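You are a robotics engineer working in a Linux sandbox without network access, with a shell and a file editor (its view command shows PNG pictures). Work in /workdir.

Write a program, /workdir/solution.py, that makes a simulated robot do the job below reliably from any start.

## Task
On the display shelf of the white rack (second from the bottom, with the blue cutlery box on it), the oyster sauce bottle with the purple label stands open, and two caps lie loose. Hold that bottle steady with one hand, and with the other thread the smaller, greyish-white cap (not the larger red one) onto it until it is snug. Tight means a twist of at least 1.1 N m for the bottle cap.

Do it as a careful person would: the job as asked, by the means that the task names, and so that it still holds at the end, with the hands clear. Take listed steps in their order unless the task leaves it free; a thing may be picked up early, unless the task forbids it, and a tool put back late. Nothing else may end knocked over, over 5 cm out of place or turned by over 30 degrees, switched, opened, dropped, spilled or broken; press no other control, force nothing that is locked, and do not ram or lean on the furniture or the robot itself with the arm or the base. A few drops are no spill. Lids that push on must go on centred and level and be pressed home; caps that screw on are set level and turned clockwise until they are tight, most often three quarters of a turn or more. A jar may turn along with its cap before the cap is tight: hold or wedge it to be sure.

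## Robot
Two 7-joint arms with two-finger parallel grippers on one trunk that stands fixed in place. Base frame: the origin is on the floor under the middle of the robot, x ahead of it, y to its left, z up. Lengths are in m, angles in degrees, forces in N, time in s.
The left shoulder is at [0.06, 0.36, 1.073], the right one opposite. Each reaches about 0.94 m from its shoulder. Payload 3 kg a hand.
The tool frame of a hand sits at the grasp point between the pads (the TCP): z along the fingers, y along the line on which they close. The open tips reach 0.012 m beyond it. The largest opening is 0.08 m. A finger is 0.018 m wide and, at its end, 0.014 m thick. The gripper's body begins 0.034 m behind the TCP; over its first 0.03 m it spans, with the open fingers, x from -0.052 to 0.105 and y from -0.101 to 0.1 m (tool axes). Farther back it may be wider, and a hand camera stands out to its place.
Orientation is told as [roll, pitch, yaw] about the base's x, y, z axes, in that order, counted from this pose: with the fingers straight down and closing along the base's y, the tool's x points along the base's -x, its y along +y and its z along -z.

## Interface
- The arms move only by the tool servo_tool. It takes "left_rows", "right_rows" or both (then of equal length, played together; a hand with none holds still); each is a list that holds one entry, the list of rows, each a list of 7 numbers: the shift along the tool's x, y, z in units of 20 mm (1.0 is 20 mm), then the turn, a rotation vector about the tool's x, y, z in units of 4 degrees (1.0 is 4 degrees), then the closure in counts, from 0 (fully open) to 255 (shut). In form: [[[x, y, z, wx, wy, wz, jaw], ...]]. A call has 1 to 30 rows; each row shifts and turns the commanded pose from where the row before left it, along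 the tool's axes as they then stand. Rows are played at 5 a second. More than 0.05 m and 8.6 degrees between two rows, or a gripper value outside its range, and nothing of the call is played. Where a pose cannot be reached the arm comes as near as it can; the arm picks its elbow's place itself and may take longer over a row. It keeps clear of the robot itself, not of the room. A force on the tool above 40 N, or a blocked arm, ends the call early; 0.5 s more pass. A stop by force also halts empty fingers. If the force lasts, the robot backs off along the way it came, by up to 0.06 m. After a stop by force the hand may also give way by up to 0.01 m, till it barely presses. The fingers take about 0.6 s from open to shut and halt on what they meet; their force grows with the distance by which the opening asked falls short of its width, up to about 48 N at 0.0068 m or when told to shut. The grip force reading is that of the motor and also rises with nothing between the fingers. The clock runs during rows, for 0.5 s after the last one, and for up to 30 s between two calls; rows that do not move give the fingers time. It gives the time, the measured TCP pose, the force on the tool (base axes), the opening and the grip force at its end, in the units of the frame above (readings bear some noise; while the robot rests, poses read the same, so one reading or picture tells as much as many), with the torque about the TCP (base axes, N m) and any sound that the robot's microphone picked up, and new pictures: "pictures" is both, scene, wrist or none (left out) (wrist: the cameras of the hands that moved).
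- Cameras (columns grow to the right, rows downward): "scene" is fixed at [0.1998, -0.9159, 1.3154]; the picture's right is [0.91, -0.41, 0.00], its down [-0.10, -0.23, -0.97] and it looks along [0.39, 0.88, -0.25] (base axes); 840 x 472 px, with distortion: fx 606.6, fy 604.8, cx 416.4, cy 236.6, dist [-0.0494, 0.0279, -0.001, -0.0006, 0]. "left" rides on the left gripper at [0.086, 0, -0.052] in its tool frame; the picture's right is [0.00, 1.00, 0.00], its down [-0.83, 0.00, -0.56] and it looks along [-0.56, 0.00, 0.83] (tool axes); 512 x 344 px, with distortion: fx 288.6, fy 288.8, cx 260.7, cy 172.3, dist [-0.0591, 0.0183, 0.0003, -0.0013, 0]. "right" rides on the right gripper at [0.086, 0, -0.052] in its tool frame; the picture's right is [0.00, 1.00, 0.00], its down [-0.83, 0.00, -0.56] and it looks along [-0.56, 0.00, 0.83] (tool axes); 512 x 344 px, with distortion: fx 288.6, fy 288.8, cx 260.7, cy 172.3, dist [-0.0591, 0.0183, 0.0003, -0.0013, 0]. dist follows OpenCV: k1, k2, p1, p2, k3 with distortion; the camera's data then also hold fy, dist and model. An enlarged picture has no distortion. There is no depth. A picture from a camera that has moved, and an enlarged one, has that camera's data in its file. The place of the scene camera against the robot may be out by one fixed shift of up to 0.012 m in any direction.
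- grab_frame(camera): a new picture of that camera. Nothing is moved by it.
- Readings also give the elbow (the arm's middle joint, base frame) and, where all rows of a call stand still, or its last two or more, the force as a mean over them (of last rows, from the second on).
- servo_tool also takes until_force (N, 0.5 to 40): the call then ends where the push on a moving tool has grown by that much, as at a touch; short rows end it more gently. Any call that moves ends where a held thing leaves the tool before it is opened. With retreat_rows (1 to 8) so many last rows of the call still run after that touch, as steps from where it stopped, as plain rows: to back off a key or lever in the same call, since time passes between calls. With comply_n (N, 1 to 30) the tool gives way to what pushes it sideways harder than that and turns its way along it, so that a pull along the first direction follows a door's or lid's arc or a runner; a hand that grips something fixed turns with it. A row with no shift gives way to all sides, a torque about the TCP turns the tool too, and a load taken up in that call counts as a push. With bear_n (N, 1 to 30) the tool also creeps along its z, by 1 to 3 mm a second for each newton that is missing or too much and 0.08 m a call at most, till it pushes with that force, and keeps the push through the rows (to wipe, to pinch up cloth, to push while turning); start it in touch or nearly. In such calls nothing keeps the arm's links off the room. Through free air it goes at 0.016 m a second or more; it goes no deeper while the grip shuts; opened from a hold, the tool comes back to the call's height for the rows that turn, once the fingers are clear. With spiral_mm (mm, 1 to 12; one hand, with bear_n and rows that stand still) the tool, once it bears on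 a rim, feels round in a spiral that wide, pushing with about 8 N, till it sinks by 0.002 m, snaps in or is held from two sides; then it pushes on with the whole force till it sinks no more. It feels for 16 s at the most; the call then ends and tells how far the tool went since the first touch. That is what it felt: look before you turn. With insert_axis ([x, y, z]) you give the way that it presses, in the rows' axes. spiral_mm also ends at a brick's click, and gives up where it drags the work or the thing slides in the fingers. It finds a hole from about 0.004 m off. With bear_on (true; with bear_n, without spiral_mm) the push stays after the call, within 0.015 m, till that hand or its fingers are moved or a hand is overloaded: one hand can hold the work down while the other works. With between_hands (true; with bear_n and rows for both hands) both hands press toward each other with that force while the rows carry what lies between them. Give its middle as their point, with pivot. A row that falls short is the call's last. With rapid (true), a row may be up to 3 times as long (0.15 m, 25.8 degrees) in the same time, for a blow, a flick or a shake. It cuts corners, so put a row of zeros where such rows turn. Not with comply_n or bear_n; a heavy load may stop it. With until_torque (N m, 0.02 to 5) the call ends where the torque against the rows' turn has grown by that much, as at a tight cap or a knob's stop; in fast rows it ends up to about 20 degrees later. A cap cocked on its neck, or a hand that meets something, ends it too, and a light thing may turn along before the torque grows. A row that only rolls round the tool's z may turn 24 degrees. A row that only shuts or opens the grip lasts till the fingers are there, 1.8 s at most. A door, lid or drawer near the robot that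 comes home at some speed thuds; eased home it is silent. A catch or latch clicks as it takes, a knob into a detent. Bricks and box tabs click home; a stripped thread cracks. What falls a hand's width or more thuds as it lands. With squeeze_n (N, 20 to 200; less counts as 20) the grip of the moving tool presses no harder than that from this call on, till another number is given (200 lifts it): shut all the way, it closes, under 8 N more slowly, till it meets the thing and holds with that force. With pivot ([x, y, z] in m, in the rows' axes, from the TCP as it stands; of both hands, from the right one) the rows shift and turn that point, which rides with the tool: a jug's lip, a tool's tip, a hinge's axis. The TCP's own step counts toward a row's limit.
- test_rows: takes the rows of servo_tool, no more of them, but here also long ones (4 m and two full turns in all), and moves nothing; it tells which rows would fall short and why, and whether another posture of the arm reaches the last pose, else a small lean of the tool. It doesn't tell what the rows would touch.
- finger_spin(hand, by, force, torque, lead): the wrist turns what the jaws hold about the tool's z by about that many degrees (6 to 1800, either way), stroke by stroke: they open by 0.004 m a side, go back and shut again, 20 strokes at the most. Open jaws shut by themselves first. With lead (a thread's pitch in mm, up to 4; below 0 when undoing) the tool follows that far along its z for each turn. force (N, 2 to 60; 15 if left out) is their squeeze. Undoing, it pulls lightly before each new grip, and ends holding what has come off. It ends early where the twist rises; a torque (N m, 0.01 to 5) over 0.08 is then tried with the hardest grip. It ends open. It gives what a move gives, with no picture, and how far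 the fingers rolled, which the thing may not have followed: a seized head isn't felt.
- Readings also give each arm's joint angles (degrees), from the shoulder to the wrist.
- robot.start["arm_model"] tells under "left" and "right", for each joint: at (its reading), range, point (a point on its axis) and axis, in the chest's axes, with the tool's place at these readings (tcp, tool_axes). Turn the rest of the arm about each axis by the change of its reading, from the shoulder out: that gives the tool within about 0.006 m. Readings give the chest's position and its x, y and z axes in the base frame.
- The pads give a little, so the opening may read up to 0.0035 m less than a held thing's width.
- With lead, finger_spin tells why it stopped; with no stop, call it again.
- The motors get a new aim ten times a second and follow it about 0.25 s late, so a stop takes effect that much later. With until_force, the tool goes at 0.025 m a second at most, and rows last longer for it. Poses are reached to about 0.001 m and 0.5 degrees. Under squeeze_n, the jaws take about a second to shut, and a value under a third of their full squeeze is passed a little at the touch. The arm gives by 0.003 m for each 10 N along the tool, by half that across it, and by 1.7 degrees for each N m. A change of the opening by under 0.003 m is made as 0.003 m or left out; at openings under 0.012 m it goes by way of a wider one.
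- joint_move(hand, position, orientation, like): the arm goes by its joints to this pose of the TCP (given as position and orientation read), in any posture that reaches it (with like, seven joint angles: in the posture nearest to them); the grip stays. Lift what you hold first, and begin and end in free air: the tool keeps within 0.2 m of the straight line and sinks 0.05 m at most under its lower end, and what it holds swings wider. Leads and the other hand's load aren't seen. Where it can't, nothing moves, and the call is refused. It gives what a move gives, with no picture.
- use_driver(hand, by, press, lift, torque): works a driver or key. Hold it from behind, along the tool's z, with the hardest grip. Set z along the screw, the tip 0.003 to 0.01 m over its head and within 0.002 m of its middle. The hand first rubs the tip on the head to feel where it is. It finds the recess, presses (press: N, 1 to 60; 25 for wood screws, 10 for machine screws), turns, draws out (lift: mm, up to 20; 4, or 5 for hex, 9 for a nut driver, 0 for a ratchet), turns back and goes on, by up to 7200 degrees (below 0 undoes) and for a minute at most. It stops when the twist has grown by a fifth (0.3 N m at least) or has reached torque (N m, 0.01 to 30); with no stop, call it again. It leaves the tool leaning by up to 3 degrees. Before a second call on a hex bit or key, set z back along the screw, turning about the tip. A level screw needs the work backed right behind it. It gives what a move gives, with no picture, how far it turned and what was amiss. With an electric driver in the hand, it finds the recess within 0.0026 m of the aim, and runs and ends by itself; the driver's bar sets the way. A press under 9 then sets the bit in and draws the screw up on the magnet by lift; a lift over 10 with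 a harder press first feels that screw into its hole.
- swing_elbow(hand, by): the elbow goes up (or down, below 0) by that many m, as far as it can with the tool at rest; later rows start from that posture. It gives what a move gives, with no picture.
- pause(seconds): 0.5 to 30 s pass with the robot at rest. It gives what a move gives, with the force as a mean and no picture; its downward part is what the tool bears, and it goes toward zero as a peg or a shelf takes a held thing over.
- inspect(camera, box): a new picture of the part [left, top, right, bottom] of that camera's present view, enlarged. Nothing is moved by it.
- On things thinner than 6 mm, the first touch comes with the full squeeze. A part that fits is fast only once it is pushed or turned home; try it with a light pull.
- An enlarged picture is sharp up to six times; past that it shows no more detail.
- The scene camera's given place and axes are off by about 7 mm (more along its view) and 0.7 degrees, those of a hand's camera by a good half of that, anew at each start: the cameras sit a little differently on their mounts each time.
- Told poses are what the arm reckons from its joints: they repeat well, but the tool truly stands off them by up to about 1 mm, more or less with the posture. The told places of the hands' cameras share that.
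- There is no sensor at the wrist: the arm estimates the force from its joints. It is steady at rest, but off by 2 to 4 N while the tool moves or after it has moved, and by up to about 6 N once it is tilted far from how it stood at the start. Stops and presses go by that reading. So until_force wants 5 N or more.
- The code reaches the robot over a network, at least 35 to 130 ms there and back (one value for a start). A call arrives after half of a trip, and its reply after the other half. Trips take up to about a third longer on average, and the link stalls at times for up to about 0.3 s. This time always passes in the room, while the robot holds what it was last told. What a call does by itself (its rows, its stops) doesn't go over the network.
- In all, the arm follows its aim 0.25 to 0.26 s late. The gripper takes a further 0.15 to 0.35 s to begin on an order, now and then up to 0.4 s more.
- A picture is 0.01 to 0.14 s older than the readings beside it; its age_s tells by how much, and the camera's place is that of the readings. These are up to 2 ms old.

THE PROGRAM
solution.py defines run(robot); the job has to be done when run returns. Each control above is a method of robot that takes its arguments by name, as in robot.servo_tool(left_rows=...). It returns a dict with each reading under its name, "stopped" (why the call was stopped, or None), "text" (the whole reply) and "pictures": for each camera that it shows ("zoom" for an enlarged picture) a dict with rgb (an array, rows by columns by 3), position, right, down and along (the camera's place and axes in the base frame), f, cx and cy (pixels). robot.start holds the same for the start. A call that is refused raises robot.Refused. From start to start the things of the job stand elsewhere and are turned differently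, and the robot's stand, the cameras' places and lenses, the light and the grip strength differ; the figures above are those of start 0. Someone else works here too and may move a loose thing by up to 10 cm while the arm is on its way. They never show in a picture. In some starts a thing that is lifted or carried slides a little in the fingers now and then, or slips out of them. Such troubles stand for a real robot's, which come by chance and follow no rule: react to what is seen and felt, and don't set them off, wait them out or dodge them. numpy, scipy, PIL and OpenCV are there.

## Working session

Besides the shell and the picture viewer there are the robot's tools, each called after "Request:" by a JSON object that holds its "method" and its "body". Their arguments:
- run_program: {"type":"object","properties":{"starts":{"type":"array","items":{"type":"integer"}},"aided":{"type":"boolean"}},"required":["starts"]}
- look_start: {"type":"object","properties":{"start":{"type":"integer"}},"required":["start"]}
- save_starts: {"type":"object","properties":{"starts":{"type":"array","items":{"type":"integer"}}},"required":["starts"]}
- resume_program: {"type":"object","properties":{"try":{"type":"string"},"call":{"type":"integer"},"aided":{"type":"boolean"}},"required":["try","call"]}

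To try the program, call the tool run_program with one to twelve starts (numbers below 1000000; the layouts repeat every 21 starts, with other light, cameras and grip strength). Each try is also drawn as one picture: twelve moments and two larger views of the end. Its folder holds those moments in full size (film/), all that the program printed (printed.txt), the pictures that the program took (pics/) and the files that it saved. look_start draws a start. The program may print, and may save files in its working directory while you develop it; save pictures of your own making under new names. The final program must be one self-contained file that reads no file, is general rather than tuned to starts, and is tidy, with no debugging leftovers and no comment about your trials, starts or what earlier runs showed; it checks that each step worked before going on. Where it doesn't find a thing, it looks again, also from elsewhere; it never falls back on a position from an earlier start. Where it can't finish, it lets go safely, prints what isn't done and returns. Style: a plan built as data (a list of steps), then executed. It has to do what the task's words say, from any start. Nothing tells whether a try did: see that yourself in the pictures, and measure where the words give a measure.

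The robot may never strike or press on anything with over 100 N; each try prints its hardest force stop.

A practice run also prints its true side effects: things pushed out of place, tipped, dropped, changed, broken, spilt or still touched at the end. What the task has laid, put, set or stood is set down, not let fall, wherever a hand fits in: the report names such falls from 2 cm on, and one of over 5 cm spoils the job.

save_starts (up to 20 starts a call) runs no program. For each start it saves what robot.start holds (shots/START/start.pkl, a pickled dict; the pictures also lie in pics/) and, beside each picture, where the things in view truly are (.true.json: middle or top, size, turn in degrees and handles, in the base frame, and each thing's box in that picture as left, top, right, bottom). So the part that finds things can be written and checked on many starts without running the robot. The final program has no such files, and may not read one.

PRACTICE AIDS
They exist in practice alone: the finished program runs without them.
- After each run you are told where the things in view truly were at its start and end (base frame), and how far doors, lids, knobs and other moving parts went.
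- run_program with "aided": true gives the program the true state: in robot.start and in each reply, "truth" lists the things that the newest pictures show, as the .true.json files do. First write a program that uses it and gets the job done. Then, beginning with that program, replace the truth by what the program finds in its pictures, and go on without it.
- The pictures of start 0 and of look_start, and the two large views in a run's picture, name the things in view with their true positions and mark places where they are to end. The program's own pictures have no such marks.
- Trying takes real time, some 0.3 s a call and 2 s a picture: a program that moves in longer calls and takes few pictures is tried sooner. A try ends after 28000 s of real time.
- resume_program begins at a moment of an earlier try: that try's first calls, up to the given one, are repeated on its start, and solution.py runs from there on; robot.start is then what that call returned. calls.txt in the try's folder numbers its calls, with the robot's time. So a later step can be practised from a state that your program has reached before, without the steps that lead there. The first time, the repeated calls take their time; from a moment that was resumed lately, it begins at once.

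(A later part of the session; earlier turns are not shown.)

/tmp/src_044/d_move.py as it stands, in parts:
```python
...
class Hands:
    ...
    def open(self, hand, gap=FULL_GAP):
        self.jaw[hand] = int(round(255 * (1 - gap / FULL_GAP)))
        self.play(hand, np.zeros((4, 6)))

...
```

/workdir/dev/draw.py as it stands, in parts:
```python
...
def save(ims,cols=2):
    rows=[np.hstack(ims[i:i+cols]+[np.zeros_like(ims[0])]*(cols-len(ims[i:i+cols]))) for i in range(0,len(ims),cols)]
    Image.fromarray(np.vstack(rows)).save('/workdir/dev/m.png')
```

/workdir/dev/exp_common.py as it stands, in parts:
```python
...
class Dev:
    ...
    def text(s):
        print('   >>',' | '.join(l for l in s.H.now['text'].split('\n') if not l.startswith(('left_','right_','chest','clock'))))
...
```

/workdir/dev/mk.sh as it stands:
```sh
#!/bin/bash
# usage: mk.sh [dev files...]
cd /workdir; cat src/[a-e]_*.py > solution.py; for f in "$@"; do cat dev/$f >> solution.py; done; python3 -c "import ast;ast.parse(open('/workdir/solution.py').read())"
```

Request:
{"method": "resume_program", "body": {"try": "042_start147", "call": 330, "aided": true}}

```text
start 147: the program ran to its end; ended at 562 s after 54 calls; force stops 0; side effects: oyster was pushed out of place; oyster is still touched; picture: runs/046_start147/film.png
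truly, at the start (base frame, m): oyster sauce bottle middle [0.799, 0.056, 0.89], turned 28.0 degrees; magnetic price tag middle [0.747, -0.154, 1.215], turned -90.0 degrees; magnetic price tag middle [0.747, -0.34, 1.215], turned -90.0 degrees; magnetic price tag middle [0.747, 0.25, 1.215], turned -90.0 degrees; magnetic price tag middle [0.747, 0.132, 1.215], turned -90.0 degrees; oyster sauce bottle middle [0.833, -0.221, 1.326], turned -89.0 degrees; sugar jar middle [0.838, -0.341, 1.283], turned -88.0 degrees; magnetic price tag middle [0.747, 0.014, 1.215], turned -90.0 degrees; oyster sauce bottle middle [0.836, -0.108, 1.326], turned -100.0 degrees; oyster sauce bottle middle [0.945, -0.104, 1.326], turned -90.0 degrees; jar lid middle [0.82, -0.25, 0.81], turned -90.0 degrees; jar lid middle [0.9, -0.376, 0.888], turned -92.0 degrees; magnetic price tag middle [0.747, -0.232, 0.762], turned -90.0 degrees; rice vinegar bottle middle [0.942, 0.01, 1.357], turned -87.0 degrees; jar lid middle [0.908, -0.449, 0.932], turned -104.0 degrees; magnetic price tag middle [0.747, 0.052, 0.772], turned -90.0 degrees
truly, at the end (base frame, m): oyster sauce bottle middle [0.55, -0.001, 0.928], turned 8.0 degrees; bottle cap middle [0.55, 0.0, 1.015], turned 123.0 degrees; magnetic price tag middle [0.747, 0.052, 0.772], turned -90.0 degrees; magnetic price tag middle [0.747, 0.014, 1.215], turned -90.0 degrees; magnetic price tag middle [0.747, 0.132, 1.215], turned -90.0 degrees; magnetic price tag middle [0.747, -0.154, 1.215], turned -90.0 degrees; magnetic price tag middle [0.747, 0.25, 1.215], turned -90.0 degrees; oyster sauce bottle middle [0.836, -0.108, 1.326], turned -100.0 degrees; rice vinegar bottle middle [0.834, 0.01, 1.357], turned -77.0 degrees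; magnetic price tag middle [0.747, -0.34, 1.215], turned -90.0 degrees; dark soy sauce bottle middle [0.838, 0.134, 1.357], turned -89.0 degrees
truly, parts that move: display cutlery box lid turns from 0 (shut) to 110 (open) degrees: -0 at the start, -0 to -0 on the way, -0 at the end
start (115.0, 6.0, 1)
12x4 None 0.85 -0.84 0.0377 0.0512 (115.0, 6.0, 1)
24x2 None 0.9 -0.83 0.0377 0.0512 (115.0, 6.0, 1)
24x2 None 0.94 -1.01 0.0377 0.0512 (115.0, 6.0, 1)
rapid None 0.64 -0.65 0.0376 0.0512 (114.0, 7.0, 1)
slow None 0.82 -0.73 0.0376 0.0512 (114.0, 7.0, 1)
(115.0, 8.0, 1)
```

```bash
cd /workdir && dev/mk.sh && cmp solution.py /tmp/solution_045.py && echo same
```

```text
same
```

Request:
{"method": "run_program", "body": {"starts": [166,167,168,169,170,171,172,173]}}

```text
start 166: the program ran to its end; ended at 485 s after 306 calls; force stops 0; side effects: none; picture: runs/047_start166/film.png
truly, at the start (base frame, m): oyster sauce bottle middle [0.934, -0.132, 0.89], turned 59.0 degrees; magnetic price tag middle [0.547, -0.254, 1.215], turned -90.0 degrees; magnetic price tag middle [0.547, 0.15, 1.215], turned -90.0 degrees; magnetic price tag middle [0.547, 0.032, 1.215], turned -90.0 degrees; magnetic price tag middle [0.547, -0.44, 1.215], turned -90.0 degrees; oyster sauce bottle middle [0.633, -0.321, 1.326], turned -89.0 degrees; oyster sauce bottle middle [0.636, -0.208, 1.326], turned -100.0 degrees; light soy sauce bottle middle [0.635, 0.146, 1.357], turned -77.0 degrees; sugar jar middle [0.639, -0.441, 1.283], turned -88.0 degrees; jar lid middle [0.639, -0.441, 1.324], turned -88.0 degrees; magnetic price tag middle [0.547, -0.558, 1.215], turned -90.0 degrees; bottle cap middle [0.633, -0.321, 1.413], turned -89.0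 degrees; rice vinegar bottle middle [0.634, -0.09, 1.357], turned -77.0 degrees; bottle cap middle [0.636, -0.208, 1.413], turned -100.0 degrees; sugar jar middle [0.748, -0.438, 1.283], turned -90.0 degrees; msg seasoning jar middle [0.633, -0.558, 1.307], turned -85.0 degrees
truly, at the end (base frame, m): oyster sauce bottle middle [0.93, -0.135, 0.89], turned 60.0 degrees; magnetic price tag middle [0.547, -0.086, 1.215], turned -90.0 degrees; magnetic price tag middle [0.547, -0.048, 0.772], turned -90.0 degrees; display cutlery box lid middle [0.736, 0.176, 0.868], turned to -0.0 degrees (shut 0.0, open 110.0); cutlery box middle [0.736, 0.176, 0.831], turned -85.0 degrees; light soy sauce bottle middle [0.635, 0.146, 1.357], turned -77.0 degrees; dark soy sauce bottle middle [0.638, 0.035, 1.357], turned -89.0 degrees; magnetic price tag middle [0.547, -0.254, 1.215], turned -90.0 degrees; rice vinegar bottle middle [0.634, -0.09, 1.357], turned -77.0 degrees
truly, parts that move: display cutlery box lid turns from 0 (shut) to 110 (open) degrees: -0 at the start, -0 to -0 on the way, -0 at the end
The cap took a twist of 1.25 N m.
The cap is tight and the bottle stands in its place.

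start 167: the program ran to its end; ended at 406 s after 271 calls; force stops 0; side effects: none; picture: runs/047_start167/film.png
truly, at the start (base frame, m): oyster sauce bottle middle [0.738, -0.029, 0.89], turned -27.0 degrees; magnetic price tag middle [0.697, -0.204, 1.215], turned -90.0 degrees; magnetic price tag middle [0.697, -0.036, 1.215], turned -90.0 degrees; magnetic price tag middle [0.697, -0.39, 1.215], turned -90.0 degrees; light soy sauce bottle middle [0.785, 0.196, 1.357], turned -77.0 degrees; oyster sauce bottle middle [0.786, -0.158, 1.326], turned -100.0 degrees; dark soy sauce bottle middle [0.788, 0.084, 1.357], turned -89.0 degrees; oyster sauce bottle middle [0.783, -0.271, 1.326], turned -89.0 degrees; rice vinegar bottle middle [0.784, -0.04, 1.357], turned -77.0 degrees; sugar jar middle [0.788, -0.391, 1.283], turned -88.0 degrees; bottle cap middle [0.786, -0.158, 1.413], turned -100.0 degrees; light soy sauce bottle middle [0.896, 0.203, 1.357], turned -93.0 degrees; bottle cap middle [0.783, -0.271, 1.413], turned -89.0 degrees; magnetic price tag middle [0.697, -0.508, 1.215], turned -90.0 degrees; jar lid middle [0.788, -0.391, 1.324], turned -88.0 degrees; bottle cap middle [0.785, 0.196, 1.47], turned -77.0 degrees
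truly, at the end (base frame, m): oyster sauce bottle middle [0.738, -0.032, 0.89], turned -33.0 degrees; bottle cap middle [0.738, -0.032, 0.977], turned -66.0 degrees; magnetic price tag middle [0.697, 0.002, 0.772], turned -90.0 degrees; magnetic price tag middle [0.697, -0.036, 1.215], turned -90.0 degrees; magnetic price tag middle [0.697, 0.082, 1.215], turned -90.0 degrees; magnetic price tag middle [0.697, -0.204, 1.215], turned -90.0 degrees; magnetic price tag middle [0.697, 0.2, 1.215], turned -90.0 degrees; magnetic price tag middle [0.697, -0.282, 0.762], turned -90.0 degrees; jar lid middle [0.77, -0.3, 0.81], turned -90.0 degrees; display cutlery box lid middle [0.886, 0.225, 0.868], turned to -0.0 degrees (shut 0.0, open 110.0); cutlery box middle [0.886, 0.226, 0.831], turned -86.0 degrees; rice vinegar bottle middle [0.784, -0.04, 1.357], turned -77.0 degrees; oyster sauce bottle middle [0.786, -0.158, 1.326], turned -100.0 degrees; dark soy sauce bottle middle [0.788, 0.084, 1.357], turned -89.0 degrees; light soy sauce bottle middle [0.933, -0.234, 0.831], turned 150.0 degrees; bottle cap middle [0.989, -0.136, 0.831], turned 150.0 degrees
truly, parts that move: display cutlery box lid turns from 0 (shut) to 110 (open) degrees: -0 at the start, -0 to -0 on the way, -0 at the end
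The cap took a twist of 1.25 N m.
The cap is tight and the bottle stands in its place.

start 168: the program ran to its end; ended at 428 s after 283 calls; force stops 0; side effects: none; picture: runs/047_start168/film.png
truly, at the start (base frame, m): oyster sauce bottle middle [0.799, 0.056, 0.89], turned 28.0 degrees; magnetic price tag middle [0.747, 0.25, 1.215], turned -90.0 degrees; magnetic price tag middle [0.747, 0.132, 1.215], turned -90.0 degrees; magnetic price tag middle [0.747, -0.154, 1.215], turned -90.0 degrees; magnetic price tag middle [0.747, 0.014, 1.215], turned -90.0 degrees; light soy sauce bottle middle [0.835, 0.246, 1.357], turned -77.0 degrees; magnetic price tag middle [0.747, -0.34, 1.215], turned -90.0 degrees; dark soy sauce bottle middle [0.838, 0.134, 1.357], turned -89.0 degrees; oyster sauce bottle middle [0.833, -0.221, 1.326], turned -89.0 degrees; rice vinegar bottle middle [0.834, 0.01, 1.357], turned -77.0 degrees; oyster sauce bottle middle [0.836, -0.108, 1.326], turned -100.0 degrees; sugar jar middle [0.838, -0.341, 1.283], turned -88.0 degrees; dark soy sauce bottle middle [0.945, 0.129, 1.357], turned -92.0 degrees; magnetic price tag middle [0.747, 0.052, 0.772], turned -90.0 degrees; display cutlery box lid middle [0.936, 0.275, 0.868], turned to -0.0 degrees (shut 0.0, open 110.0); rice vinegar bottle middle [0.942, 0.01, 1.357], turned -87.0 degrees
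truly, at the end (base frame, m): oyster sauce bottle middle [0.794, 0.056, 0.89], turned 20.0 degrees; bottle cap middle [0.794, 0.056, 0.977], turned -52.0 degrees; magnetic price tag middle [0.747, 0.014, 1.215], turned -90.0 degrees; magnetic price tag middle [0.747, 0.052, 0.772], turned -90.0 degrees; magnetic price tag middle [0.747, -0.232, 0.762], turned -90.0 degrees; magnetic price tag middle [0.747, 0.132, 1.215], turned -90.0 degrees; magnetic price tag middle [0.747, -0.154, 1.215], turned -90.0 degrees; jar lid middle [0.82, -0.25, 0.81], turned -90.0 degrees; magnetic price tag middle [0.747, 0.25, 1.215], turned -90.0 degrees; oyster sauce bottle middle [0.836, -0.108, 1.326], turned -100.0 degrees; rice vinegar bottle middle [0.834, 0.01, 1.357], turned -77.0 degrees; magnetic price tag middle [0.747, -0.34, 1.215], turned -90.0 degrees; dark soy sauce bottle middle [0.838, 0.134, 1.357], turned -89.0 degrees
truly, parts that move: display cutlery box lid turns from 0 (shut) to 110 (open) degrees: -0 at the start, -0 to -0 on the way, -0 at the end
The cap took a twist of 1.26 N m.
The cap is tight and the bottle stands in its place.

start 169: the program ran to its end; ended at 397 s after 251 calls; force stops 0; side effects: none; picture: runs/047_start169/film.png
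truly, at the start (base frame, m): oyster sauce bottle middle [0.801, 0.036, 0.89], turned 138.0 degrees; magnetic price tag middle [0.547, 0.132, 1.215], turned -90.0 degrees; magnetic price tag middle [0.547, 0.25, 1.215], turned -90.0 degrees; magnetic price tag middle [0.547, -0.154, 1.215], turned -90.0 degrees; magnetic price tag middle [0.547, 0.014, 1.215], turned -90.0 degrees; dark soy sauce bottle middle [0.638, 0.134, 1.357], turned -89.0 degrees; light soy sauce bottle middle [0.635, 0.246, 1.357], turned -77.0 degrees; sugar jar middle [0.638, -0.341, 1.283], turned -88.0 degrees; jar lid middle [0.638, -0.341, 1.324], turned -88.0 degrees; dark soy sauce bottle middle [0.745, 0.129, 1.357], turned -92.0 degrees; light soy sauce bottle middle [0.746, 0.253, 1.357], turned -93.0 degrees; jar lid middle [0.62, -0.25, 0.81], turned -90.0 degrees; magnetic price tag middle [0.547, -0.232, 0.762], turned -90.0 degrees; msg seasoning jar middle [0.633, -0.458, 1.307], turned -85.0 degrees; jar lid middle [0.7, -0.376, 0.888], turned -92.0 degrees; magnetic price tag middle [0.547, 0.052, 0.772], turned -90.0 degrees
truly, at the end (base frame, m): oyster sauce bottle middle [0.804, 0.034, 0.89], turned 126.0 degrees; magnetic price tag middle [0.547, 0.052, 0.772], turned -90.0 degrees; magnetic price tag middle [0.547, 0.132, 1.215], turned -90.0 degrees; magnetic price tag middle [0.547, 0.014, 1.215], turned -90.0 degrees; magnetic price tag middle [0.547, 0.25, 1.215], turned -90.0 degrees; display cutlery box lid middle [0.736, 0.275, 0.868], turned to -0.0 degrees (shut 0.0, open 110.0); cutlery box middle [0.736, 0.276, 0.831], turned -86.0 degrees; bottle cap middle [0.804, 0.034, 0.977], turned 70.0 degrees; magnetic price tag middle [0.547, -0.154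, 1.215], turned -90.0 degrees; magnetic price tag middle [0.547, -0.232, 0.762], turned -90.0 degrees; jar lid middle [0.62, -0.25, 0.81], turned -90.0 degrees; dark soy sauce bottle middle [0.638, 0.134, 1.357], turned -89.0 degrees; rice vinegar bottle middle [0.634, 0.01, 1.357], turned -77.0 degrees; oyster sauce bottle middle [0.636, -0.108, 1.326], turned -100.0 degrees; bottle cap middle [0.839, -0.086, 0.831], turned 150.0 degrees; light soy sauce bottle middle [0.635, 0.246, 1.357], turned -77.0 degrees
truly, parts that move: display cutlery box lid turns from 0 (shut) to 110 (open) degrees: -0 at the start, -0 to -0 on the way, -0 at the end; display carton flap turns from 0 (shut) to 170 (open) degrees: -0 at the start, -0 to -0 on the way, -0 at the end
The cap took a twist of 1.40 N m.
The cap is tight and the bottle stands in its place.

start 170: the program ran to its end; ended at 439 s after 285 calls; force stops 0; side effects: none; picture: runs/047_start170/film.png
truly, at the start (base frame, m): oyster sauce bottle middle [0.456, -0.51, 0.89], turned -31.0 degrees; magnetic price tag middle [0.384, -0.531, 1.215], turned -135.0 degrees; magnetic price tag middle [0.503, -0.412, 1.215], turned -135.0 degrees; magnetic price tag middle [0.67, -0.245, 1.215], turned -135.0 degrees; magnetic price tag middle [0.586, -0.329, 1.215], turned -135.0 degrees; oyster sauce bottle middle [0.48, -0.561, 1.326], turned -145.0 degrees; magnetic price tag middle [0.253, -0.663, 1.215], turned -135.0 degrees; oyster sauce bottle middle [0.398, -0.639, 1.326], turned -134.0 degrees; rice vinegar bottle middle [0.562, -0.476, 1.357], turned -122.0 degrees; light soy sauce bottle middle [0.729, -0.31, 1.357], turned -122.0 degrees; dark soy sauce bottle middle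 [0.652, -0.391, 1.357], turned -134.0 degrees; sugar jar middle [0.316, -0.728, 1.283], turned -133.0 degrees; bottle cap middle [0.398, -0.639, 1.413], turned -134.0 degrees; jar lid middle [0.316, -0.728, 1.324], turned -133.0 degrees; magnetic price tag middle [0.169, -0.746, 1.215], turned -135.0 degrees; jar lid middle [0.368, -0.65, 0.81], turned -135.0 degrees
truly, at the end (base frame, m): oyster sauce bottle middle [0.452, -0.509, 0.89], turned -29.0 degrees; bottle cap middle [0.452, -0.509, 0.977], turned -68.0 degrees; magnetic price tag middle [0.384, -0.531, 1.215], turned -135.0 degrees; jar lid middle [0.368, -0.65, 0.81], turned -135.0 degrees; magnetic price tag middle [0.329, -0.586, 0.762], turned -135.0 degrees; magnetic price tag middle [0.503, -0.412, 1.215], turned -135.0 degrees; magnetic price tag middle [0.53, -0.385, 0.772], turned -135.0 degrees; magnetic price tag middle [0.253, -0.663, 1.215], turned -135.0 degrees; jar lid middle [0.335, -0.796, 0.888], turned -137.0 degrees; light soy sauce bottle middle [0.53, -0.719, 0.831], turned 105.0 degrees; oyster sauce bottle middle [0.48, -0.561, 1.326], turned -145.0 degrees; sugar jar middle [0.335, -0.796, 0.847], turned -137.0 degrees; magnetic price tag middle [0.586, -0.329, 1.215], turned -135.0 degrees; oyster sauce bottle middle [0.398, -0.639, 1.326], turned -134.0 degrees; sugar jar middle [0.316, -0.728, 1.283], turned -133.0 degrees; jar lid middle [0.289, -0.853, 0.932], turned -149.0 degrees
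truly, parts that move: display cutlery box lid turns from 0 (shut) to 110 (open) degrees: -0 at the start, -0 to -0 on the way, -0 at the end; display carton flap turns from 0 (shut) to 170 (open) degrees: -0 at the start, -0 to -0 on the way, -0 at the end
Could not pick up the cap: stopped in row 4 (right hand): the held thing left the tool; the commanded pose is now the measured one
The cap took a twist of 1.29 N m.
The cap is tight and the bottle stands in its place.

start 171: the program ran to its end; ended at 407 s after 276 calls; force stops 0; side effects: none; picture: runs/047_start171/film.png
truly, at the start (base frame, m): oyster sauce bottle middle [0.896, -0.035, 0.89], turned 60.0 degrees; magnetic price tag middle [0.697, -0.304, 1.215], turned -90.0 degrees; magnetic price tag middle [0.697, -0.136, 1.215], turned -90.0 degrees; oyster sauce bottle middle [0.786, -0.258, 1.326], turned -100.0 degrees; magnetic price tag middle [0.697, -0.49, 1.215], turned -90.0 degrees; rice vinegar bottle middle [0.784, -0.14, 1.357], turned -77.0 degrees; oyster sauce bottle middle [0.783, -0.371, 1.326], turned -89.0 degrees; light soy sauce bottle middle [0.785, 0.096, 1.357], turned -77.0 degrees; bottle cap middle [0.786, -0.258, 1.413], turned -100.0 degrees; sugar jar middle [0.789, -0.491, 1.283], turned -88.0 degrees; dark soy sauce bottle middle [0.788, -0.015, 1.357], turned -89.0 degrees; jar lid middle [0.789, -0.491, 1.324], turned -88.0 degrees; rice vinegar bottle middle [0.892, -0.139, 1.357], turned -87.0 degrees; magnetic price tag middle [0.697, -0.608, 1.215], turned -90.0 degrees; light soy sauce bottle middle [0.896, 0.103, 1.357], turned -93.0 degrees; bottle cap middle [0.895, -0.254, 1.413], turned -90.0 degrees
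truly, at the end (base frame, m): oyster sauce bottle middle [0.895, -0.032, 0.89], turned 58.0 degrees; magnetic price tag middle [0.697, -0.098, 0.772], turned -90.0 degrees; magnetic price tag middle [0.697, -0.018, 1.215], turned -90.0 degrees; magnetic price tag middle [0.697, 0.1, 1.215], turned -90.0 degrees; bottle cap middle [0.895, -0.032, 0.977], turned -157.0 degrees; magnetic price tag middle [0.697, -0.136, 1.215], turned -90.0 degrees; display cutlery box lid middle [0.886, 0.126, 0.868], turned to -0.0 degrees (shut 0.0, open 110.0); cutlery box middle [0.886, 0.126, 0.831], turned -85.0 degrees; dark soy sauce bottle middle [0.788, -0.015, 1.357], turned -89.0 degrees; magnetic price tag middle [0.697, -0.304, 1.215], turned -90.0 degrees; light soy sauce bottle middle [0.785, 0.096, 1.357], turned -77.0 degrees; rice vinegar bottle middle [0.784, -0.14, 1.357], turned -77.0 degrees; magnetic price tag middle [0.697, -0.382, 0.762], turned -90.0 degrees
truly, parts that move: display cutlery box lid turns from 0 (shut) to 110 (open) degrees: -0 at the start, -0 to -0 on the way, -0 at the end
The cap took a twist of 1.21 N m.
The cap is tight and the bottle stands in its place.

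start 172: the program ran to its end; ended at 450 s after 312 calls; force stops 0; side effects: none; picture: runs/047_start172/film.png
truly, at the start (base frame, m): oyster sauce bottle middle [0.696, -0.163, 0.89], turned -74.0 degrees; magnetic price tag middle [0.597, -0.34, 1.215], turned -90.0 degrees; magnetic price tag middle [0.597, 0.132, 1.215], turned -90.0 degrees; magnetic price tag middle [0.597, -0.154, 1.215], turned -90.0 degrees; magnetic price tag middle [0.597, 0.25, 1.215], turned -90.0 degrees; magnetic price tag middle [0.597, -0.458, 1.215], turned -90.0 degrees; magnetic price tag middle [0.597, 0.014, 1.215], turned -90.0 degrees; dark soy sauce bottle middle [0.688, 0.135, 1.357], turned -89.0 degrees; magnetic price tag middle [0.597, -0.576, 1.215], turned -90.0 degrees; oyster sauce bottle middle [0.686, -0.108, 1.326], turned -100.0 degrees; rice vinegar bottle middle [0.684, 0.01, 1.357], turned -77.0 degrees; bamboo salt jar middle [0.683, -0.573, 1.29], turned -77.0 degrees; dark soy sauce bottle middle [0.795, 0.129, 1.357], turned -92.0 degrees; oyster sauce bottle middle [0.795, -0.104, 1.326], turned -90.0 degrees; jar lid middle [0.758, -0.449, 0.932], turned -104.0 degrees; jar lid middle [0.75, -0.376, 0.888], turned -92.0 degrees
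truly, at the end (base frame, m): oyster sauce bottle middle [0.69, -0.164, 0.89], turned -79.0 degrees; bottle cap middle [0.69, -0.164, 0.977], turned -21.0 degrees; magnetic price tag middle [0.597, -0.232, 0.762], turned -90.0 degrees; magnetic price tag middle [0.597, 0.052, 0.772], turned -90.0 degrees; jar lid middle [0.67, -0.25, 0.81], turned -90.0 degrees; light soy sauce bottle middle [0.833, -0.184, 0.831], turned 150.0 degrees; jar lid middle [0.75, -0.376, 0.888], turned -92.0 degrees; display cutlery box lid middle [0.786, 0.276, 0.868], turned to -0.0 degrees (shut 0.0, open 110.0); magnetic price tag middle [0.597, 0.25, 1.215], turned -90.0 degrees; cutlery box middle [0.786, 0.276, 0.831], turned -85.0 degrees; sugar jar middle [0.75, -0.376, 0.847], turned -92.0 degrees; bottle cap middle [0.889, -0.086, 0.831], turned 150.0 degrees; jar lid middle [0.758, -0.449, 0.932], turned -104.0 degrees; msg seasoning jar middle [0.758, -0.449, 0.871], turned -104.0 degrees
truly, parts that move: display cutlery box lid turns from 0 (shut) to 110 (open) degrees: -0 at the start, -0 to -0 on the way, -0 at the end
The cap took a twist of 1.31 N m.
The cap is tight and the bottle stands in its place.

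start 173: the program ran to its end; ended at 348 s after 212 calls; force stops 0; side effects: none; picture: runs/047_start173/film.png
truly, at the start (base frame, m): oyster sauce bottle middle [0.859, -0.056, 0.89], turned 44.0 degrees; magnetic price tag middle [0.647, -0.254, 1.215], turned -90.0 degrees; magnetic price tag middle [0.647, 0.15, 1.215], turned -90.0 degrees; magnetic price tag middle [0.647, 0.032, 1.215], turned -90.0 degrees; magnetic price tag middle [0.647, -0.086, 1.215], turned -90.0 degrees; magnetic price tag middle [0.647, -0.44, 1.215], turned -90.0 degrees; oyster sauce bottle middle [0.736, -0.208, 1.326], turned -100.0 degrees; oyster sauce bottle middle [0.733, -0.321, 1.326], turned -89.0 degrees; light soy sauce bottle middle [0.735, 0.146, 1.357], turned -77.0 degrees; dark soy sauce bottle middle [0.738, 0.034, 1.357], turned -89.0 degrees; rice vinegar bottle middle [0.734, -0.09, 1.357], turned -77.0 degrees; sugar jar middle [0.738, -0.441, 1.283], turned -88.0 degrees; magnetic price tag middle [0.647, -0.558, 1.215], turned -90.0 degrees; light soy sauce bottle middle [0.846, 0.153, 1.357], turned -93.0 degrees; dark soy sauce bottle middle [0.845, 0.029, 1.357], turned -92.0 degrees; msg seasoning jar middle [0.733, -0.558, 1.307], turned -85.0 degrees
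truly, at the end (base frame, m): oyster sauce bottle middle [0.858, -0.056, 0.89], turned 33.0 degrees; jar lid middle [0.72, -0.35, 0.81], turned -90.0 degrees; magnetic price tag middle [0.647, -0.332, 0.762], turned -90.0 degrees; jar lid middle [0.8, -0.476, 0.888], turned -92.0 degrees; sugar jar middle [0.8, -0.476, 0.847], turned -92.0 degrees; light soy sauce bottle middle [0.883, -0.284, 0.831], turned 150.0 degrees; magnetic price tag middle [0.647, -0.048, 0.772], turned -90.0 degrees; magnetic price tag middle [0.647, 0.15, 1.215], turned -90.0 degrees; display cutlery box lid middle [0.836, 0.175, 0.868], turned to -0.0 degrees (shut 0.0, open 110.0); cutlery box middle [0.836, 0.176, 0.831], turned -86.0 degrees
truly, parts that move: display cutlery box lid turns from 0 (shut) to 110 (open) degrees: -0 at the start, -0 to -0 on the way, -0 at the end
The cap took a twist of 1.39 N m.
The cap is tight and the bottle stands in its place.
```

```bash
cd /workdir && cat > dev/lastpics.py <<'E'
import sys,glob,os
from PIL import Image,ImageDraw,ImageOps
runs=[r for g in sys.argv[1:] for r in sorted(glob.glob('/workdir/runs/'+g))]
W=Image.new('RGB',(5*256,((len(runs)+4)//5)*280))
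for i,r in enumerate(runs):
    f=sorted(glob.glob(r+'/pics/*.png'))[-1]
    im=ImageOps.autocontrast(Image.open(f).convert('RGB').crop((132,0,388,280)),preserve_tone=True)
    ImageDraw.Draw(im).text((3,3),r.split('start')[-1],fill='yellow'); W.paste(im,((i%5)*256,(i//5)*280))
W.save('/workdir/dev/m.png')
E
python3 dev/lastpics.py '045_*' '047_*'
```

```text
(no output)
```

View /workdir/dev/m.png

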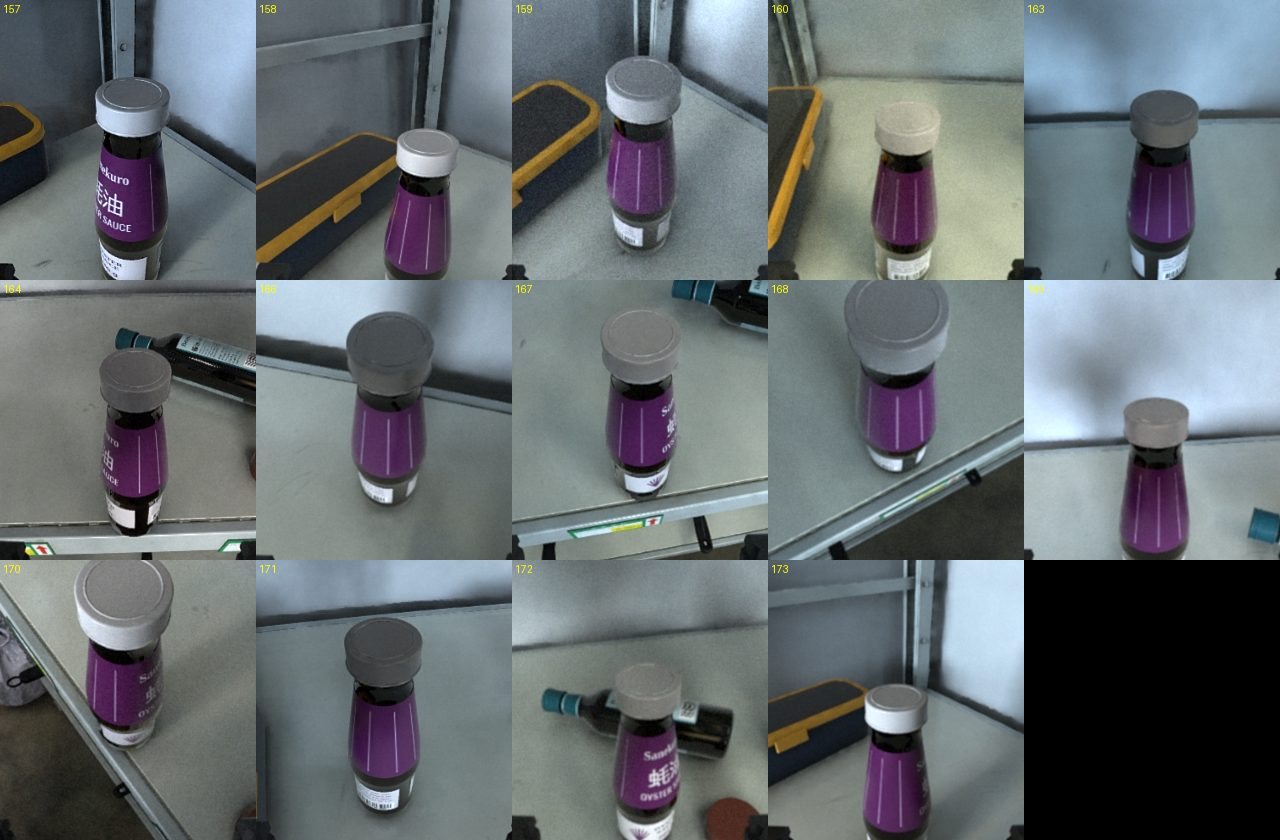

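Request:
{"method": "run_program", "body": {"starts": [174,175,176,177,182,183,186]}}

```text
start 174: the program ran to its end; ended at 460 s after 288 calls; force stops 0; side effects: none; picture: runs/048_start174/film.png
truly, at the start (base frame, m): oyster sauce bottle middle [0.516, 0.001, 0.89], turned 158.0 degrees; magnetic price tag middle [0.447, 0.232, 1.215], turned -90.0 degrees; magnetic price tag middle [0.447, 0.114, 1.215], turned -90.0 degrees; magnetic price tag middle [0.447, 0.35, 1.215], turned -90.0 degrees; dark soy sauce bottle middle [0.538, 0.235, 1.357], turned -89.0 degrees; rice vinegar bottle middle [0.534, 0.11, 1.357], turned -77.0 degrees; oyster sauce bottle middle [0.533, -0.121, 1.326], turned -89.0 degrees; oyster sauce bottle middle [0.536, -0.008, 1.326], turned -100.0 degrees; light soy sauce bottle middle [0.535, 0.346, 1.357], turned -77.0 degrees; jar lid middle [0.539, -0.241, 1.324], turned -88.0 degrees; dark soy sauce bottle middle [0.645, 0.229, 1.357], turned -92.0 degrees; bottle cap middle [0.533, -0.121, 1.413], turned -89.0 degrees; bottle cap middle [0.536, -0.008, 1.413], turned -100.0 degrees; bottle cap middle [0.538, 0.235, 1.47], turned -89.0 degrees; oyster sauce bottle middle [0.645, -0.004, 1.326], turned -90.0 degrees; bottle cap middle [0.534, 0.11, 1.47], turned -77.0 degrees
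truly, at the end (base frame, m): oyster sauce bottle middle [0.518, 0.005, 0.89], turned 133.0 degrees; bottle cap middle [0.518, 0.005, 0.977], turned -45.0 degrees; magnetic price tag middle [0.447, -0.132, 0.762], turned -90.0 degrees; jar lid middle [0.52, -0.15, 0.81], turned -90.0 degrees; magnetic price tag middle [0.447, 0.152, 0.772], turned -90.0 degrees; jar lid middle [0.6, -0.276, 0.888], turned -92.0 degrees; magnetic price tag middle [0.447, -0.054, 1.215], turned -90.0 degrees; sugar jar middle [0.6, -0.276, 0.847], turned -92.0 degrees; jar lid middle [0.608, -0.349, 0.932], turned -104.0 degrees; msg seasoning jar middle [0.608, -0.349, 0.871], turned -104.0 degrees; magnetic price tag middle [0.447, 0.114, 1.215], turned -90.0 degrees; bamboo salt jar middle [0.611, -0.414, 0.854], turned -104.0 degrees; magnetic price tag middle [0.447, -0.24, 1.215], turned -90.0 degrees; magnetic price tag middle [0.447, -0.358, 1.215], turned -90.0 degrees; magnetic price tag middle [0.447, 0.232, 1.215], turned -90.0 degrees; light soy sauce bottle middle [0.683, -0.084, 0.831], turned 150.0 degrees
truly, parts that move: display cutlery box lid turns from 0 (shut) to 110 (open) degrees: -0 at the start, -0 to -0 on the way, -0 at the end; display carton flap turns from 0 (shut) to 170 (open) degrees: -0 at the start, -0 to -0 on the way, -0 at the end
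The cap took a twist of 1.33 N m.
The cap is tight and the bottle stands in its place.

start 175: the program ran to its end; ended at 365 s after 238 calls; force stops 0; side effects: none; picture: runs/048_start175/film.png
truly, at the start (base frame, m): oyster sauce bottle middle [0.784, -0.048, 0.89], turned -159.0 degrees; magnetic price tag middle [0.697, -0.304, 1.215], turned -90.0 degrees; magnetic price tag middle [0.697, 0.1, 1.215], turned -90.0 degrees; magnetic price tag middle [0.697, -0.018, 1.215], turned -90.0 degrees; magnetic price tag middle [0.697, -0.49, 1.215], turned -90.0 degrees; oyster sauce bottle middle [0.783, -0.371, 1.326], turned -89.0 degrees; light soy sauce bottle middle [0.785, 0.096, 1.357], turned -77.0 degrees; oyster sauce bottle middle [0.786, -0.258, 1.326], turned -100.0 degrees; dark soy sauce bottle middle [0.788, -0.015, 1.357], turned -89.0 degrees; oyster sauce bottle middle [0.895, -0.254, 1.326], turned -90.0 degrees; jar lid middle [0.77, -0.4, 0.81], turned -90.0 degrees; magnetic price tag middle [0.697, -0.382, 0.762], turned -90.0 degrees; rice vinegar bottle middle [0.892, -0.139, 1.357], turned -87.0 degrees; jar lid middle [0.85, -0.526, 0.888], turned -92.0 degrees; jar lid middle [0.858, -0.599, 0.932], turned -104.0 degrees
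truly, at the end (base frame, m): oyster sauce bottle middle [0.783, -0.055, 0.89], turned -164.0 degrees; bottle cap middle [0.783, -0.055, 0.977], turned 5.0 degrees; magnetic price tag middle [0.697, -0.098, 0.772], turned -90.0 degrees; magnetic price tag middle [0.697, -0.018, 1.215], turned -90.0 degrees; magnetic price tag middle [0.697, 0.1, 1.215], turned -90.0 degrees; magnetic price tag middle [0.697, -0.136, 1.215], turned -90.0 degrees; display cutlery box lid middle [0.886, 0.126, 0.868], turned to -0.0 degrees (shut 0.0, open 110.0); cutlery box middle [0.886, 0.126, 0.831], turned -85.0 degrees; magnetic price tag middle [0.697, -0.304, 1.215], turned -90.0 degrees; dark soy sauce bottle middle [0.788, -0.015, 1.357], turned -89.0 degrees; light soy sauce bottle middle [0.785, 0.096, 1.357], turned -77.0 degrees; rice vinegar bottle middle [0.784, -0.14, 1.357], turned -77.0 degrees; magnetic price tag middle [0.697, -0.382, 0.762], turned -90.0 degrees; jar lid middle [0.77, -0.4, 0.81], turned -90.0 degrees; oyster sauce bottle middle [0.786, -0.258, 1.326], turned -100.0 degrees
truly, parts that move: display cutlery box lid turns from 0 (shut) to 110 (open) degrees: -0 at the start, -0 to -0 on the way, -0 at the end
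The cap took a twist of 1.28 N m.
The cap is tight and the bottle stands in its place.

start 176: the program ran to its end; ended at 456 s after 293 calls; force stops 0; side effects: none; picture: runs/048_start176/film.png
truly, at the start (base frame, m): oyster sauce bottle middle [0.954, 0.135, 0.89], turned -125.0 degrees; magnetic price tag middle [0.597, 0.3, 1.215], turned -90.0 degrees; magnetic price tag middle [0.597, 0.182, 1.215], turned -90.0 degrees; magnetic price tag middle [0.597, -0.104, 1.215], turned -90.0 degrees; light soy sauce bottle middle [0.685, 0.296, 1.357], turned -77.0 degrees; magnetic price tag middle [0.597, 0.064, 1.215], turned -90.0 degrees; magnetic price tag middle [0.597, -0.29, 1.215], turned -90.0 degrees; magnetic price tag middle [0.597, -0.408, 1.215], turned -90.0 degrees; display cutlery box lid middle [0.786, 0.325, 0.868], turned to -0.0 degrees (shut 0.0, open 110.0); jar lid middle [0.67, -0.2, 0.81], turned -90.0 degrees; magnetic price tag middle [0.597, -0.182, 0.762], turned -90.0 degrees
truly, at the end (base frame, m): oyster sauce bottle middle [0.952, 0.136, 0.89], turned -135.0 degrees; magnetic price tag middle [0.597, 0.102, 0.772], turned -90.0 degrees; magnetic price tag middle [0.597, -0.104, 1.215], turned -90.0 degrees; magnetic price tag middle [0.597, 0.064, 1.215], turned -90.0 degrees; magnetic price tag middle [0.597, 0.182, 1.215], turned -90.0 degrees; light soy sauce bottle middle [0.833, -0.134, 0.831], turned 150.0 degrees; magnetic price tag middle [0.597, -0.29, 1.215], turned -90.0 degrees; bottle cap middle [0.889, -0.036, 0.831], turned 150.0 degrees; rice vinegar bottle middle [0.684, 0.06, 1.357], turned -77.0 degrees; magnetic price tag middle [0.597, -0.408, 1.215], turned -90.0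 degrees; magnetic price tag middle [0.597, 0.3, 1.215], turned -90.0 degrees
truly, parts that move: display cutlery box lid turns from 0 (shut) to 110 (open) degrees: -0 at the start, -0 to -0 on the way, -0 at the end; display carton flap turns from 0 (shut) to 170 (open) degrees: -0 at the start, -0 to -0 on the way, -0 at the end
The cap took a twist of 1.25 N m.
The cap is tight and the bottle stands in its place.

start 177: the program ran to its end; ended at 545 s after 360 calls; force stops 0; side effects: none; picture: runs/048_start177/film.png
truly, at the start (base frame, m): oyster sauce bottle middle [0.868, -0.533, 0.89], turned 93.0 degrees; magnetic price tag middle [0.359, -0.556, 1.215], turned -135.0 degrees; magnetic price tag middle [0.49, -0.425, 1.215], turned -135.0 degrees; magnetic price tag middle [0.692, -0.223, 1.215], turned -135.0 degrees; magnetic price tag middle [0.609, -0.306, 1.215], turned -135.0 degrees; magnetic price tag middle [0.275, -0.64, 1.215], turned -135.0 degrees; magnetic price tag middle [0.776, -0.139, 1.215], turned -135.0 degrees; sugar jar middle [0.423, -0.622, 1.283], turned -133.0 degrees; oyster sauce bottle middle [0.504, -0.533, 1.326], turned -134.0 degrees; oyster sauce bottle middle [0.586, -0.455, 1.326], turned -145.0 degrees; msg seasoning jar middle [0.336, -0.7, 1.307], turned -130.0 degrees; rice vinegar bottle middle [0.668, -0.37, 1.357], turned -122.0 degrees; dark soy sauce bottle middle [0.758, -0.285, 1.357], turned -134.0 degrees; jar lid middle [0.474, -0.544, 0.81], turned -135.0 degrees; magnetic price tag middle [0.435, -0.48, 0.762], turned -135.0 degrees; light soy sauce bottle middle [0.836, -0.204, 1.357], turned -122.0 degrees
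truly, at the end (base frame, m): oyster sauce bottle middle [0.871, -0.533, 0.89], turned 91.0 degrees; magnetic price tag middle [0.636, -0.279, 0.772], turned -135.0 degrees; bamboo salt jar middle [0.351, -0.796, 0.854], turned -149.0 degrees; jar lid middle [0.395, -0.747, 0.932], turned -149.0 degrees; magnetic price tag middle [0.776, -0.139, 1.215], turned -135.0 degrees; display cutlery box lid middle [0.927, -0.255, 0.868], turned to -0.0 degrees (shut 0.0, open 110.0); magnetic price tag middle [0.692, -0.223, 1.215], turned -135.0 degrees; msg seasoning jar middle [0.395, -0.747, 0.871], turned -149.0 degrees; cutlery box middle [0.928, -0.254, 0.831], turned -130.0 degrees; jar lid middle [0.441, -0.69, 0.888], turned -137.0 degrees; sugar jar middle [0.441, -0.69, 0.847], turned -137.0 degrees; magnetic price tag middle [0.609, -0.306, 1.215], turned -135.0 degrees; spray bottle box middle [0.31, -0.967, 0.916], turned -142.0 degrees; display carton flap middle [0.31, -0.967, 1.034], turned to -0.0 degrees (shut 0.0, open 170.0); jar lid middle [0.474, -0.544, 0.81], turned -135.0 degrees; magnetic price tag middle [0.435, -0.48, 0.762], turned -135.0 degrees
truly, parts that move: display cutlery box lid turns from 0 (shut) to 110 (open) degrees: -0 at the start, -0 to -0 on the way, -0 at the end; display carton flap turns from 0 (shut) to 170 (open) degrees: -0 at the start, -0 to -0 on the way, -0 at the end
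The cap took a twist of 1.21 N m.
The cap is tight and the bottle stands in its place.

start 182: the program ran to its end; ended at 563 s after 378 calls; force stops 0; side effects: none; picture: runs/048_start182/film.png
truly, at the start (base frame, m): oyster sauce bottle middle [0.819, -0.136, 0.89], turned 176.0 degrees; magnetic price tag middle [0.447, -0.24, 1.215], turned -90.0 degrees; magnetic price tag middle [0.447, 0.114, 1.215], turned -90.0 degrees; magnetic price tag middle [0.447, -0.358, 1.215], turned -90.0 degrees; sugar jar middle [0.538, -0.241, 1.283], turned -88.0 degrees; magnetic price tag middle [0.447, -0.054, 1.215], turned -90.0 degrees; msg seasoning jar middle [0.533, -0.358, 1.307], turned -85.0 degrees; sugar jar middle [0.648, -0.238, 1.283], turned -90.0 degrees; rice vinegar bottle middle [0.534, 0.11, 1.357], turned -77.0 degrees; magnetic price tag middle [0.447, -0.476, 1.215], turned -90.0 degrees; dark soy sauce bottle middle [0.538, 0.234, 1.357], turned -89.0 degrees; jar lid middle [0.648, -0.238, 1.324], turned -90.0 degrees; msg seasoning jar middle [0.642, -0.36, 1.307], turned -91.0 degrees; bamboo salt jar middle [0.533, -0.473, 1.29], turned -77.0 degrees; oyster sauce bottle middle [0.536, -0.008, 1.326], turned -100.0 degrees; light soy sauce bottle middle [0.535, 0.346, 1.357], turned -77.0 degrees
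truly, at the end (base frame, m): oyster sauce bottle middle [0.827, -0.115, 0.89], turned 163.0 degrees; magnetic price tag middle [0.447, 0.35, 1.215], turned -90.0 degrees; magnetic price tag middle [0.447, 0.232, 1.215], turned -90.0 degrees; magnetic price tag middle [0.447, 0.114, 1.215], turned -90.0 degrees; light soy sauce bottle middle [0.535, 0.346, 1.357], turned -77.0 degrees; dark soy sauce bottle middle [0.538, 0.234, 1.357], turned -89.0 degrees; display cutlery box lid middle [0.636, 0.375, 0.868], turned to -0.0 degrees (shut 0.0, open 110.0); magnetic price tag middle [0.447, 0.152, 0.772], turned -90.0 degrees; cutlery box middle [0.636, 0.376, 0.831], turned -86.0 degrees; rice vinegar bottle middle [0.534, 0.11, 1.357], turned -77.0 degrees; magnetic price tag middle [0.447, -0.054, 1.215], turned -90.0 degrees; dark soy sauce bottle middle [0.645, 0.229, 1.357], turned -92.0 degrees; oyster sauce bottle middle [0.536, -0.008, 1.326], turned -100.0 degrees
truly, parts that move: display cutlery box lid turns from 0 (shut) to 110 (open) degrees: -0 at the start, -0 to -0 on the way, -0 at the end; display carton flap turns from 0 (shut) to 170 (open) degrees: -0 at the start, -0 to -0 on the way, -0 at the end
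The cap took a twist of 1.26 N m.
The cap is tight and the bottle stands in its place.

start 183: the program ran to its end; ended at 405 s after 267 calls; force stops 1, the hardest at 40 N; side effects: stock tag soy is still touched; picture: runs/048_start183/film.png
truly, at the start (base frame, m): oyster sauce bottle middle [0.792, -0.066, 0.89], turned -53.0 degrees; magnetic price tag middle [0.447, -0.254, 1.215], turned -90.0 degrees; magnetic price tag middle [0.447, 0.15, 1.215], turned -90.0 degrees; magnetic price tag middle [0.447, 0.032, 1.215], turned -90.0 degrees; oyster sauce bottle middle [0.536, -0.208, 1.326], turned -100.0 degrees; rice vinegar bottle middle [0.534, -0.09, 1.357], turned -77.0 degrees; oyster sauce bottle middle [0.533, -0.321, 1.326], turned -89.0 degrees; light soy sauce bottle middle [0.535, 0.146, 1.357], turned -77.0 degrees; magnetic price tag middle [0.447, -0.44, 1.215], turned -90.0 degrees; bottle cap middle [0.536, -0.208, 1.413], turned -100.0 degrees; oyster sauce bottle middle [0.645, -0.204, 1.326], turned -90.0 degrees; sugar jar middle [0.539, -0.441, 1.283], turned -88.0 degrees; rice vinegar bottle middle [0.642, -0.089, 1.357], turned -87.0 degrees; jar lid middle [0.539, -0.441, 1.324], turned -88.0 degrees; bottle cap middle [0.645, -0.204, 1.413], turned -90.0 degrees; magnetic price tag middle [0.447, -0.558, 1.215], turned -90.0 degrees
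truly, at the end (base frame, m): oyster sauce bottle middle [0.793, -0.068, 0.89], turned -56.0 degrees; magnetic price tag middle [0.447, 0.15, 1.215], turned -90.0 degrees; magnetic price tag middle [0.447, 0.032, 1.215], turned -90.0 degrees; magnetic price tag middle [0.447, -0.086, 1.215], turned -90.0 degrees; magnetic price tag middle [0.447, -0.332, 0.762], turned -90.0 degrees; jar lid middle [0.52, -0.35, 0.81], turned -90.0 degrees; magnetic price tag middle [0.447, -0.254, 1.215], turned -90.0 degrees; magnetic price tag middle [0.447, -0.558, 1.215], turned -90.0 degrees; jar lid middle [0.608, -0.549, 0.932], turned -104.0 degrees; bamboo salt jar middle [0.611, -0.614, 0.854], turned -104.0 degrees; magnetic price tag middle [0.447, -0.676, 1.215], turned -90.0 degrees; display cutlery box lid middle [0.636, 0.176, 0.868], turned to -0.0 degrees (shut 0.0, open 110.0); msg seasoning jar middle [0.533, -0.558, 1.307], turned -85.0 degrees; jar lid middle [0.539, -0.441, 1.324], turned -88.0 degrees; magnetic price tag middle [0.447, -0.048, 0.772], turned -90.0 degrees; cutlery box middle [0.636, 0.176, 0.831], turned -85.0 degrees
truly, parts that move: display cutlery box lid turns from 0 (shut) to 110 (open) degrees: -0 at the start, -0 to -0 on the way, -0 at the end; display carton flap turns from 0 (shut) to 170 (open) degrees: -0 at the start, -0 to -0 on the way, -0 at the end
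The cap took a twist of 1.34 N m.
Could not make sure that the bottle is in its place: stopped (left hand): the force on the tool passed its limit at 40 N (the readings are from after the stop); the commanded pose is now the measured one
Not done: make sure that the bottle is in its place

start 186: the program ran to its end; ended at 572 s after 383 calls; force stops 0; side effects: none; picture: runs/048_start186/film.png
truly, at the start (base frame, m): oyster sauce bottle middle [0.872, -0.081, 0.89], turned -180.0 degrees; magnetic price tag middle [0.497, 0.164, 1.215], turned -90.0 degrees; magnetic price tag middle [0.497, 0.282, 1.215], turned -90.0 degrees; magnetic price tag middle [0.497, -0.19, 1.215], turned -90.0 degrees; magnetic price tag middle [0.497, -0.308, 1.215], turned -90.0 degrees; magnetic price tag middle [0.497, 0.4, 1.215], turned -90.0 degrees; dark soy sauce bottle middle [0.588, 0.284, 1.357], turned -89.0 degrees; sugar jar middle [0.588, -0.191, 1.283], turned -88.0 degrees; oyster sauce bottle middle [0.583, -0.071, 1.326], turned -89.0 degrees; jar lid middle [0.588, -0.191, 1.324], turned -88.0 degrees; light soy sauce bottle middle [0.585, 0.396, 1.357], turned -77.0 degrees; msg seasoning jar middle [0.583, -0.308, 1.307], turned -85.0 degrees; magnetic price tag middle [0.497, -0.426, 1.215], turned -90.0 degrees; oyster sauce bottle middle [0.695, 0.046, 1.326], turned -90.0 degrees; sugar jar middle [0.698, -0.188, 1.283], turned -90.0 degrees; jar lid middle [0.698, -0.188, 1.324], turned -90.0 degrees
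truly, at the end (base frame, m): oyster sauce bottle middle [0.871, -0.081, 0.89], turned 171.0 degrees; magnetic price tag middle [0.497, 0.282, 1.215], turned -90.0 degrees; magnetic price tag middle [0.497, 0.4, 1.215], turned -90.0 degrees; magnetic price tag middle [0.497, 0.164, 1.215], turned -90.0 degrees; magnetic price tag middle [0.497, 0.202, 0.772], turned -90.0 degrees; display cutlery box lid middle [0.686, 0.425, 0.868], turned to -0.0 degrees (shut 0.0, open 110.0); cutlery box middle [0.686, 0.426, 0.831], turned -86.0 degrees; dark soy sauce bottle middle [0.588, 0.284, 1.357], turned -89.0 degrees; light soy sauce bottle middle [0.585, 0.396, 1.357], turned -77.0 degrees; rice vinegar bottle middle [0.584, 0.16, 1.357], turned -77.0 degrees
truly, parts that move: display cutlery box lid turns from 0 (shut) to 110 (open) degrees: -0 at the start, -0 to -0 on the way, -0 at the end; display carton flap turns from 0 (shut) to 170 (open) degrees: -0 at the start, -0 to -0 on the way, -0 at the end
The cap took a twist of 1.25 N m.
The cap is tight and the bottle stands in its place.
```

```bash
cd /workdir; tail -22 runs/048_start183/calls.txt | cut -c1-200; ls runs/048_start183/pics | grep png | tail -8; ls runs/048_start183/film
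```

```text
246 381.0 s joint_move
247 382.4 s joint_move
248 383.8 s joint_move
249 383.9 s grab_frame
250 385.1 s joint_move
251 386.3 s joint_move
252 386.4 s grab_frame
253 387.6 s joint_move
254 388.8 s joint_move
255 388.9 s grab_frame
256 390.4 s joint_move
257 391.8 s joint_move
258 393.2 s joint_move
259 393.3 s grab_frame
260 395.1 s joint_move
261 396.6 s joint_move
262 397.9 s joint_move
263 399.3 s joint_move
264 400.7 s joint_move
265 402.3 s joint_move
266 403.9 s pause
267 405.2 s servo_tool
228_left.png
230_left.png
232_left.png
273_left.png
285_left.png
288_left.png
291_left.png
296_left.png
00_0s.png
01_17s.png
02_70s.png
03_87s.png
04_109s.png
05_130s.png
06_163s.png
07_194s.png
08_241s.png
09_284s.png
10_351s.png
11_405s.png
```

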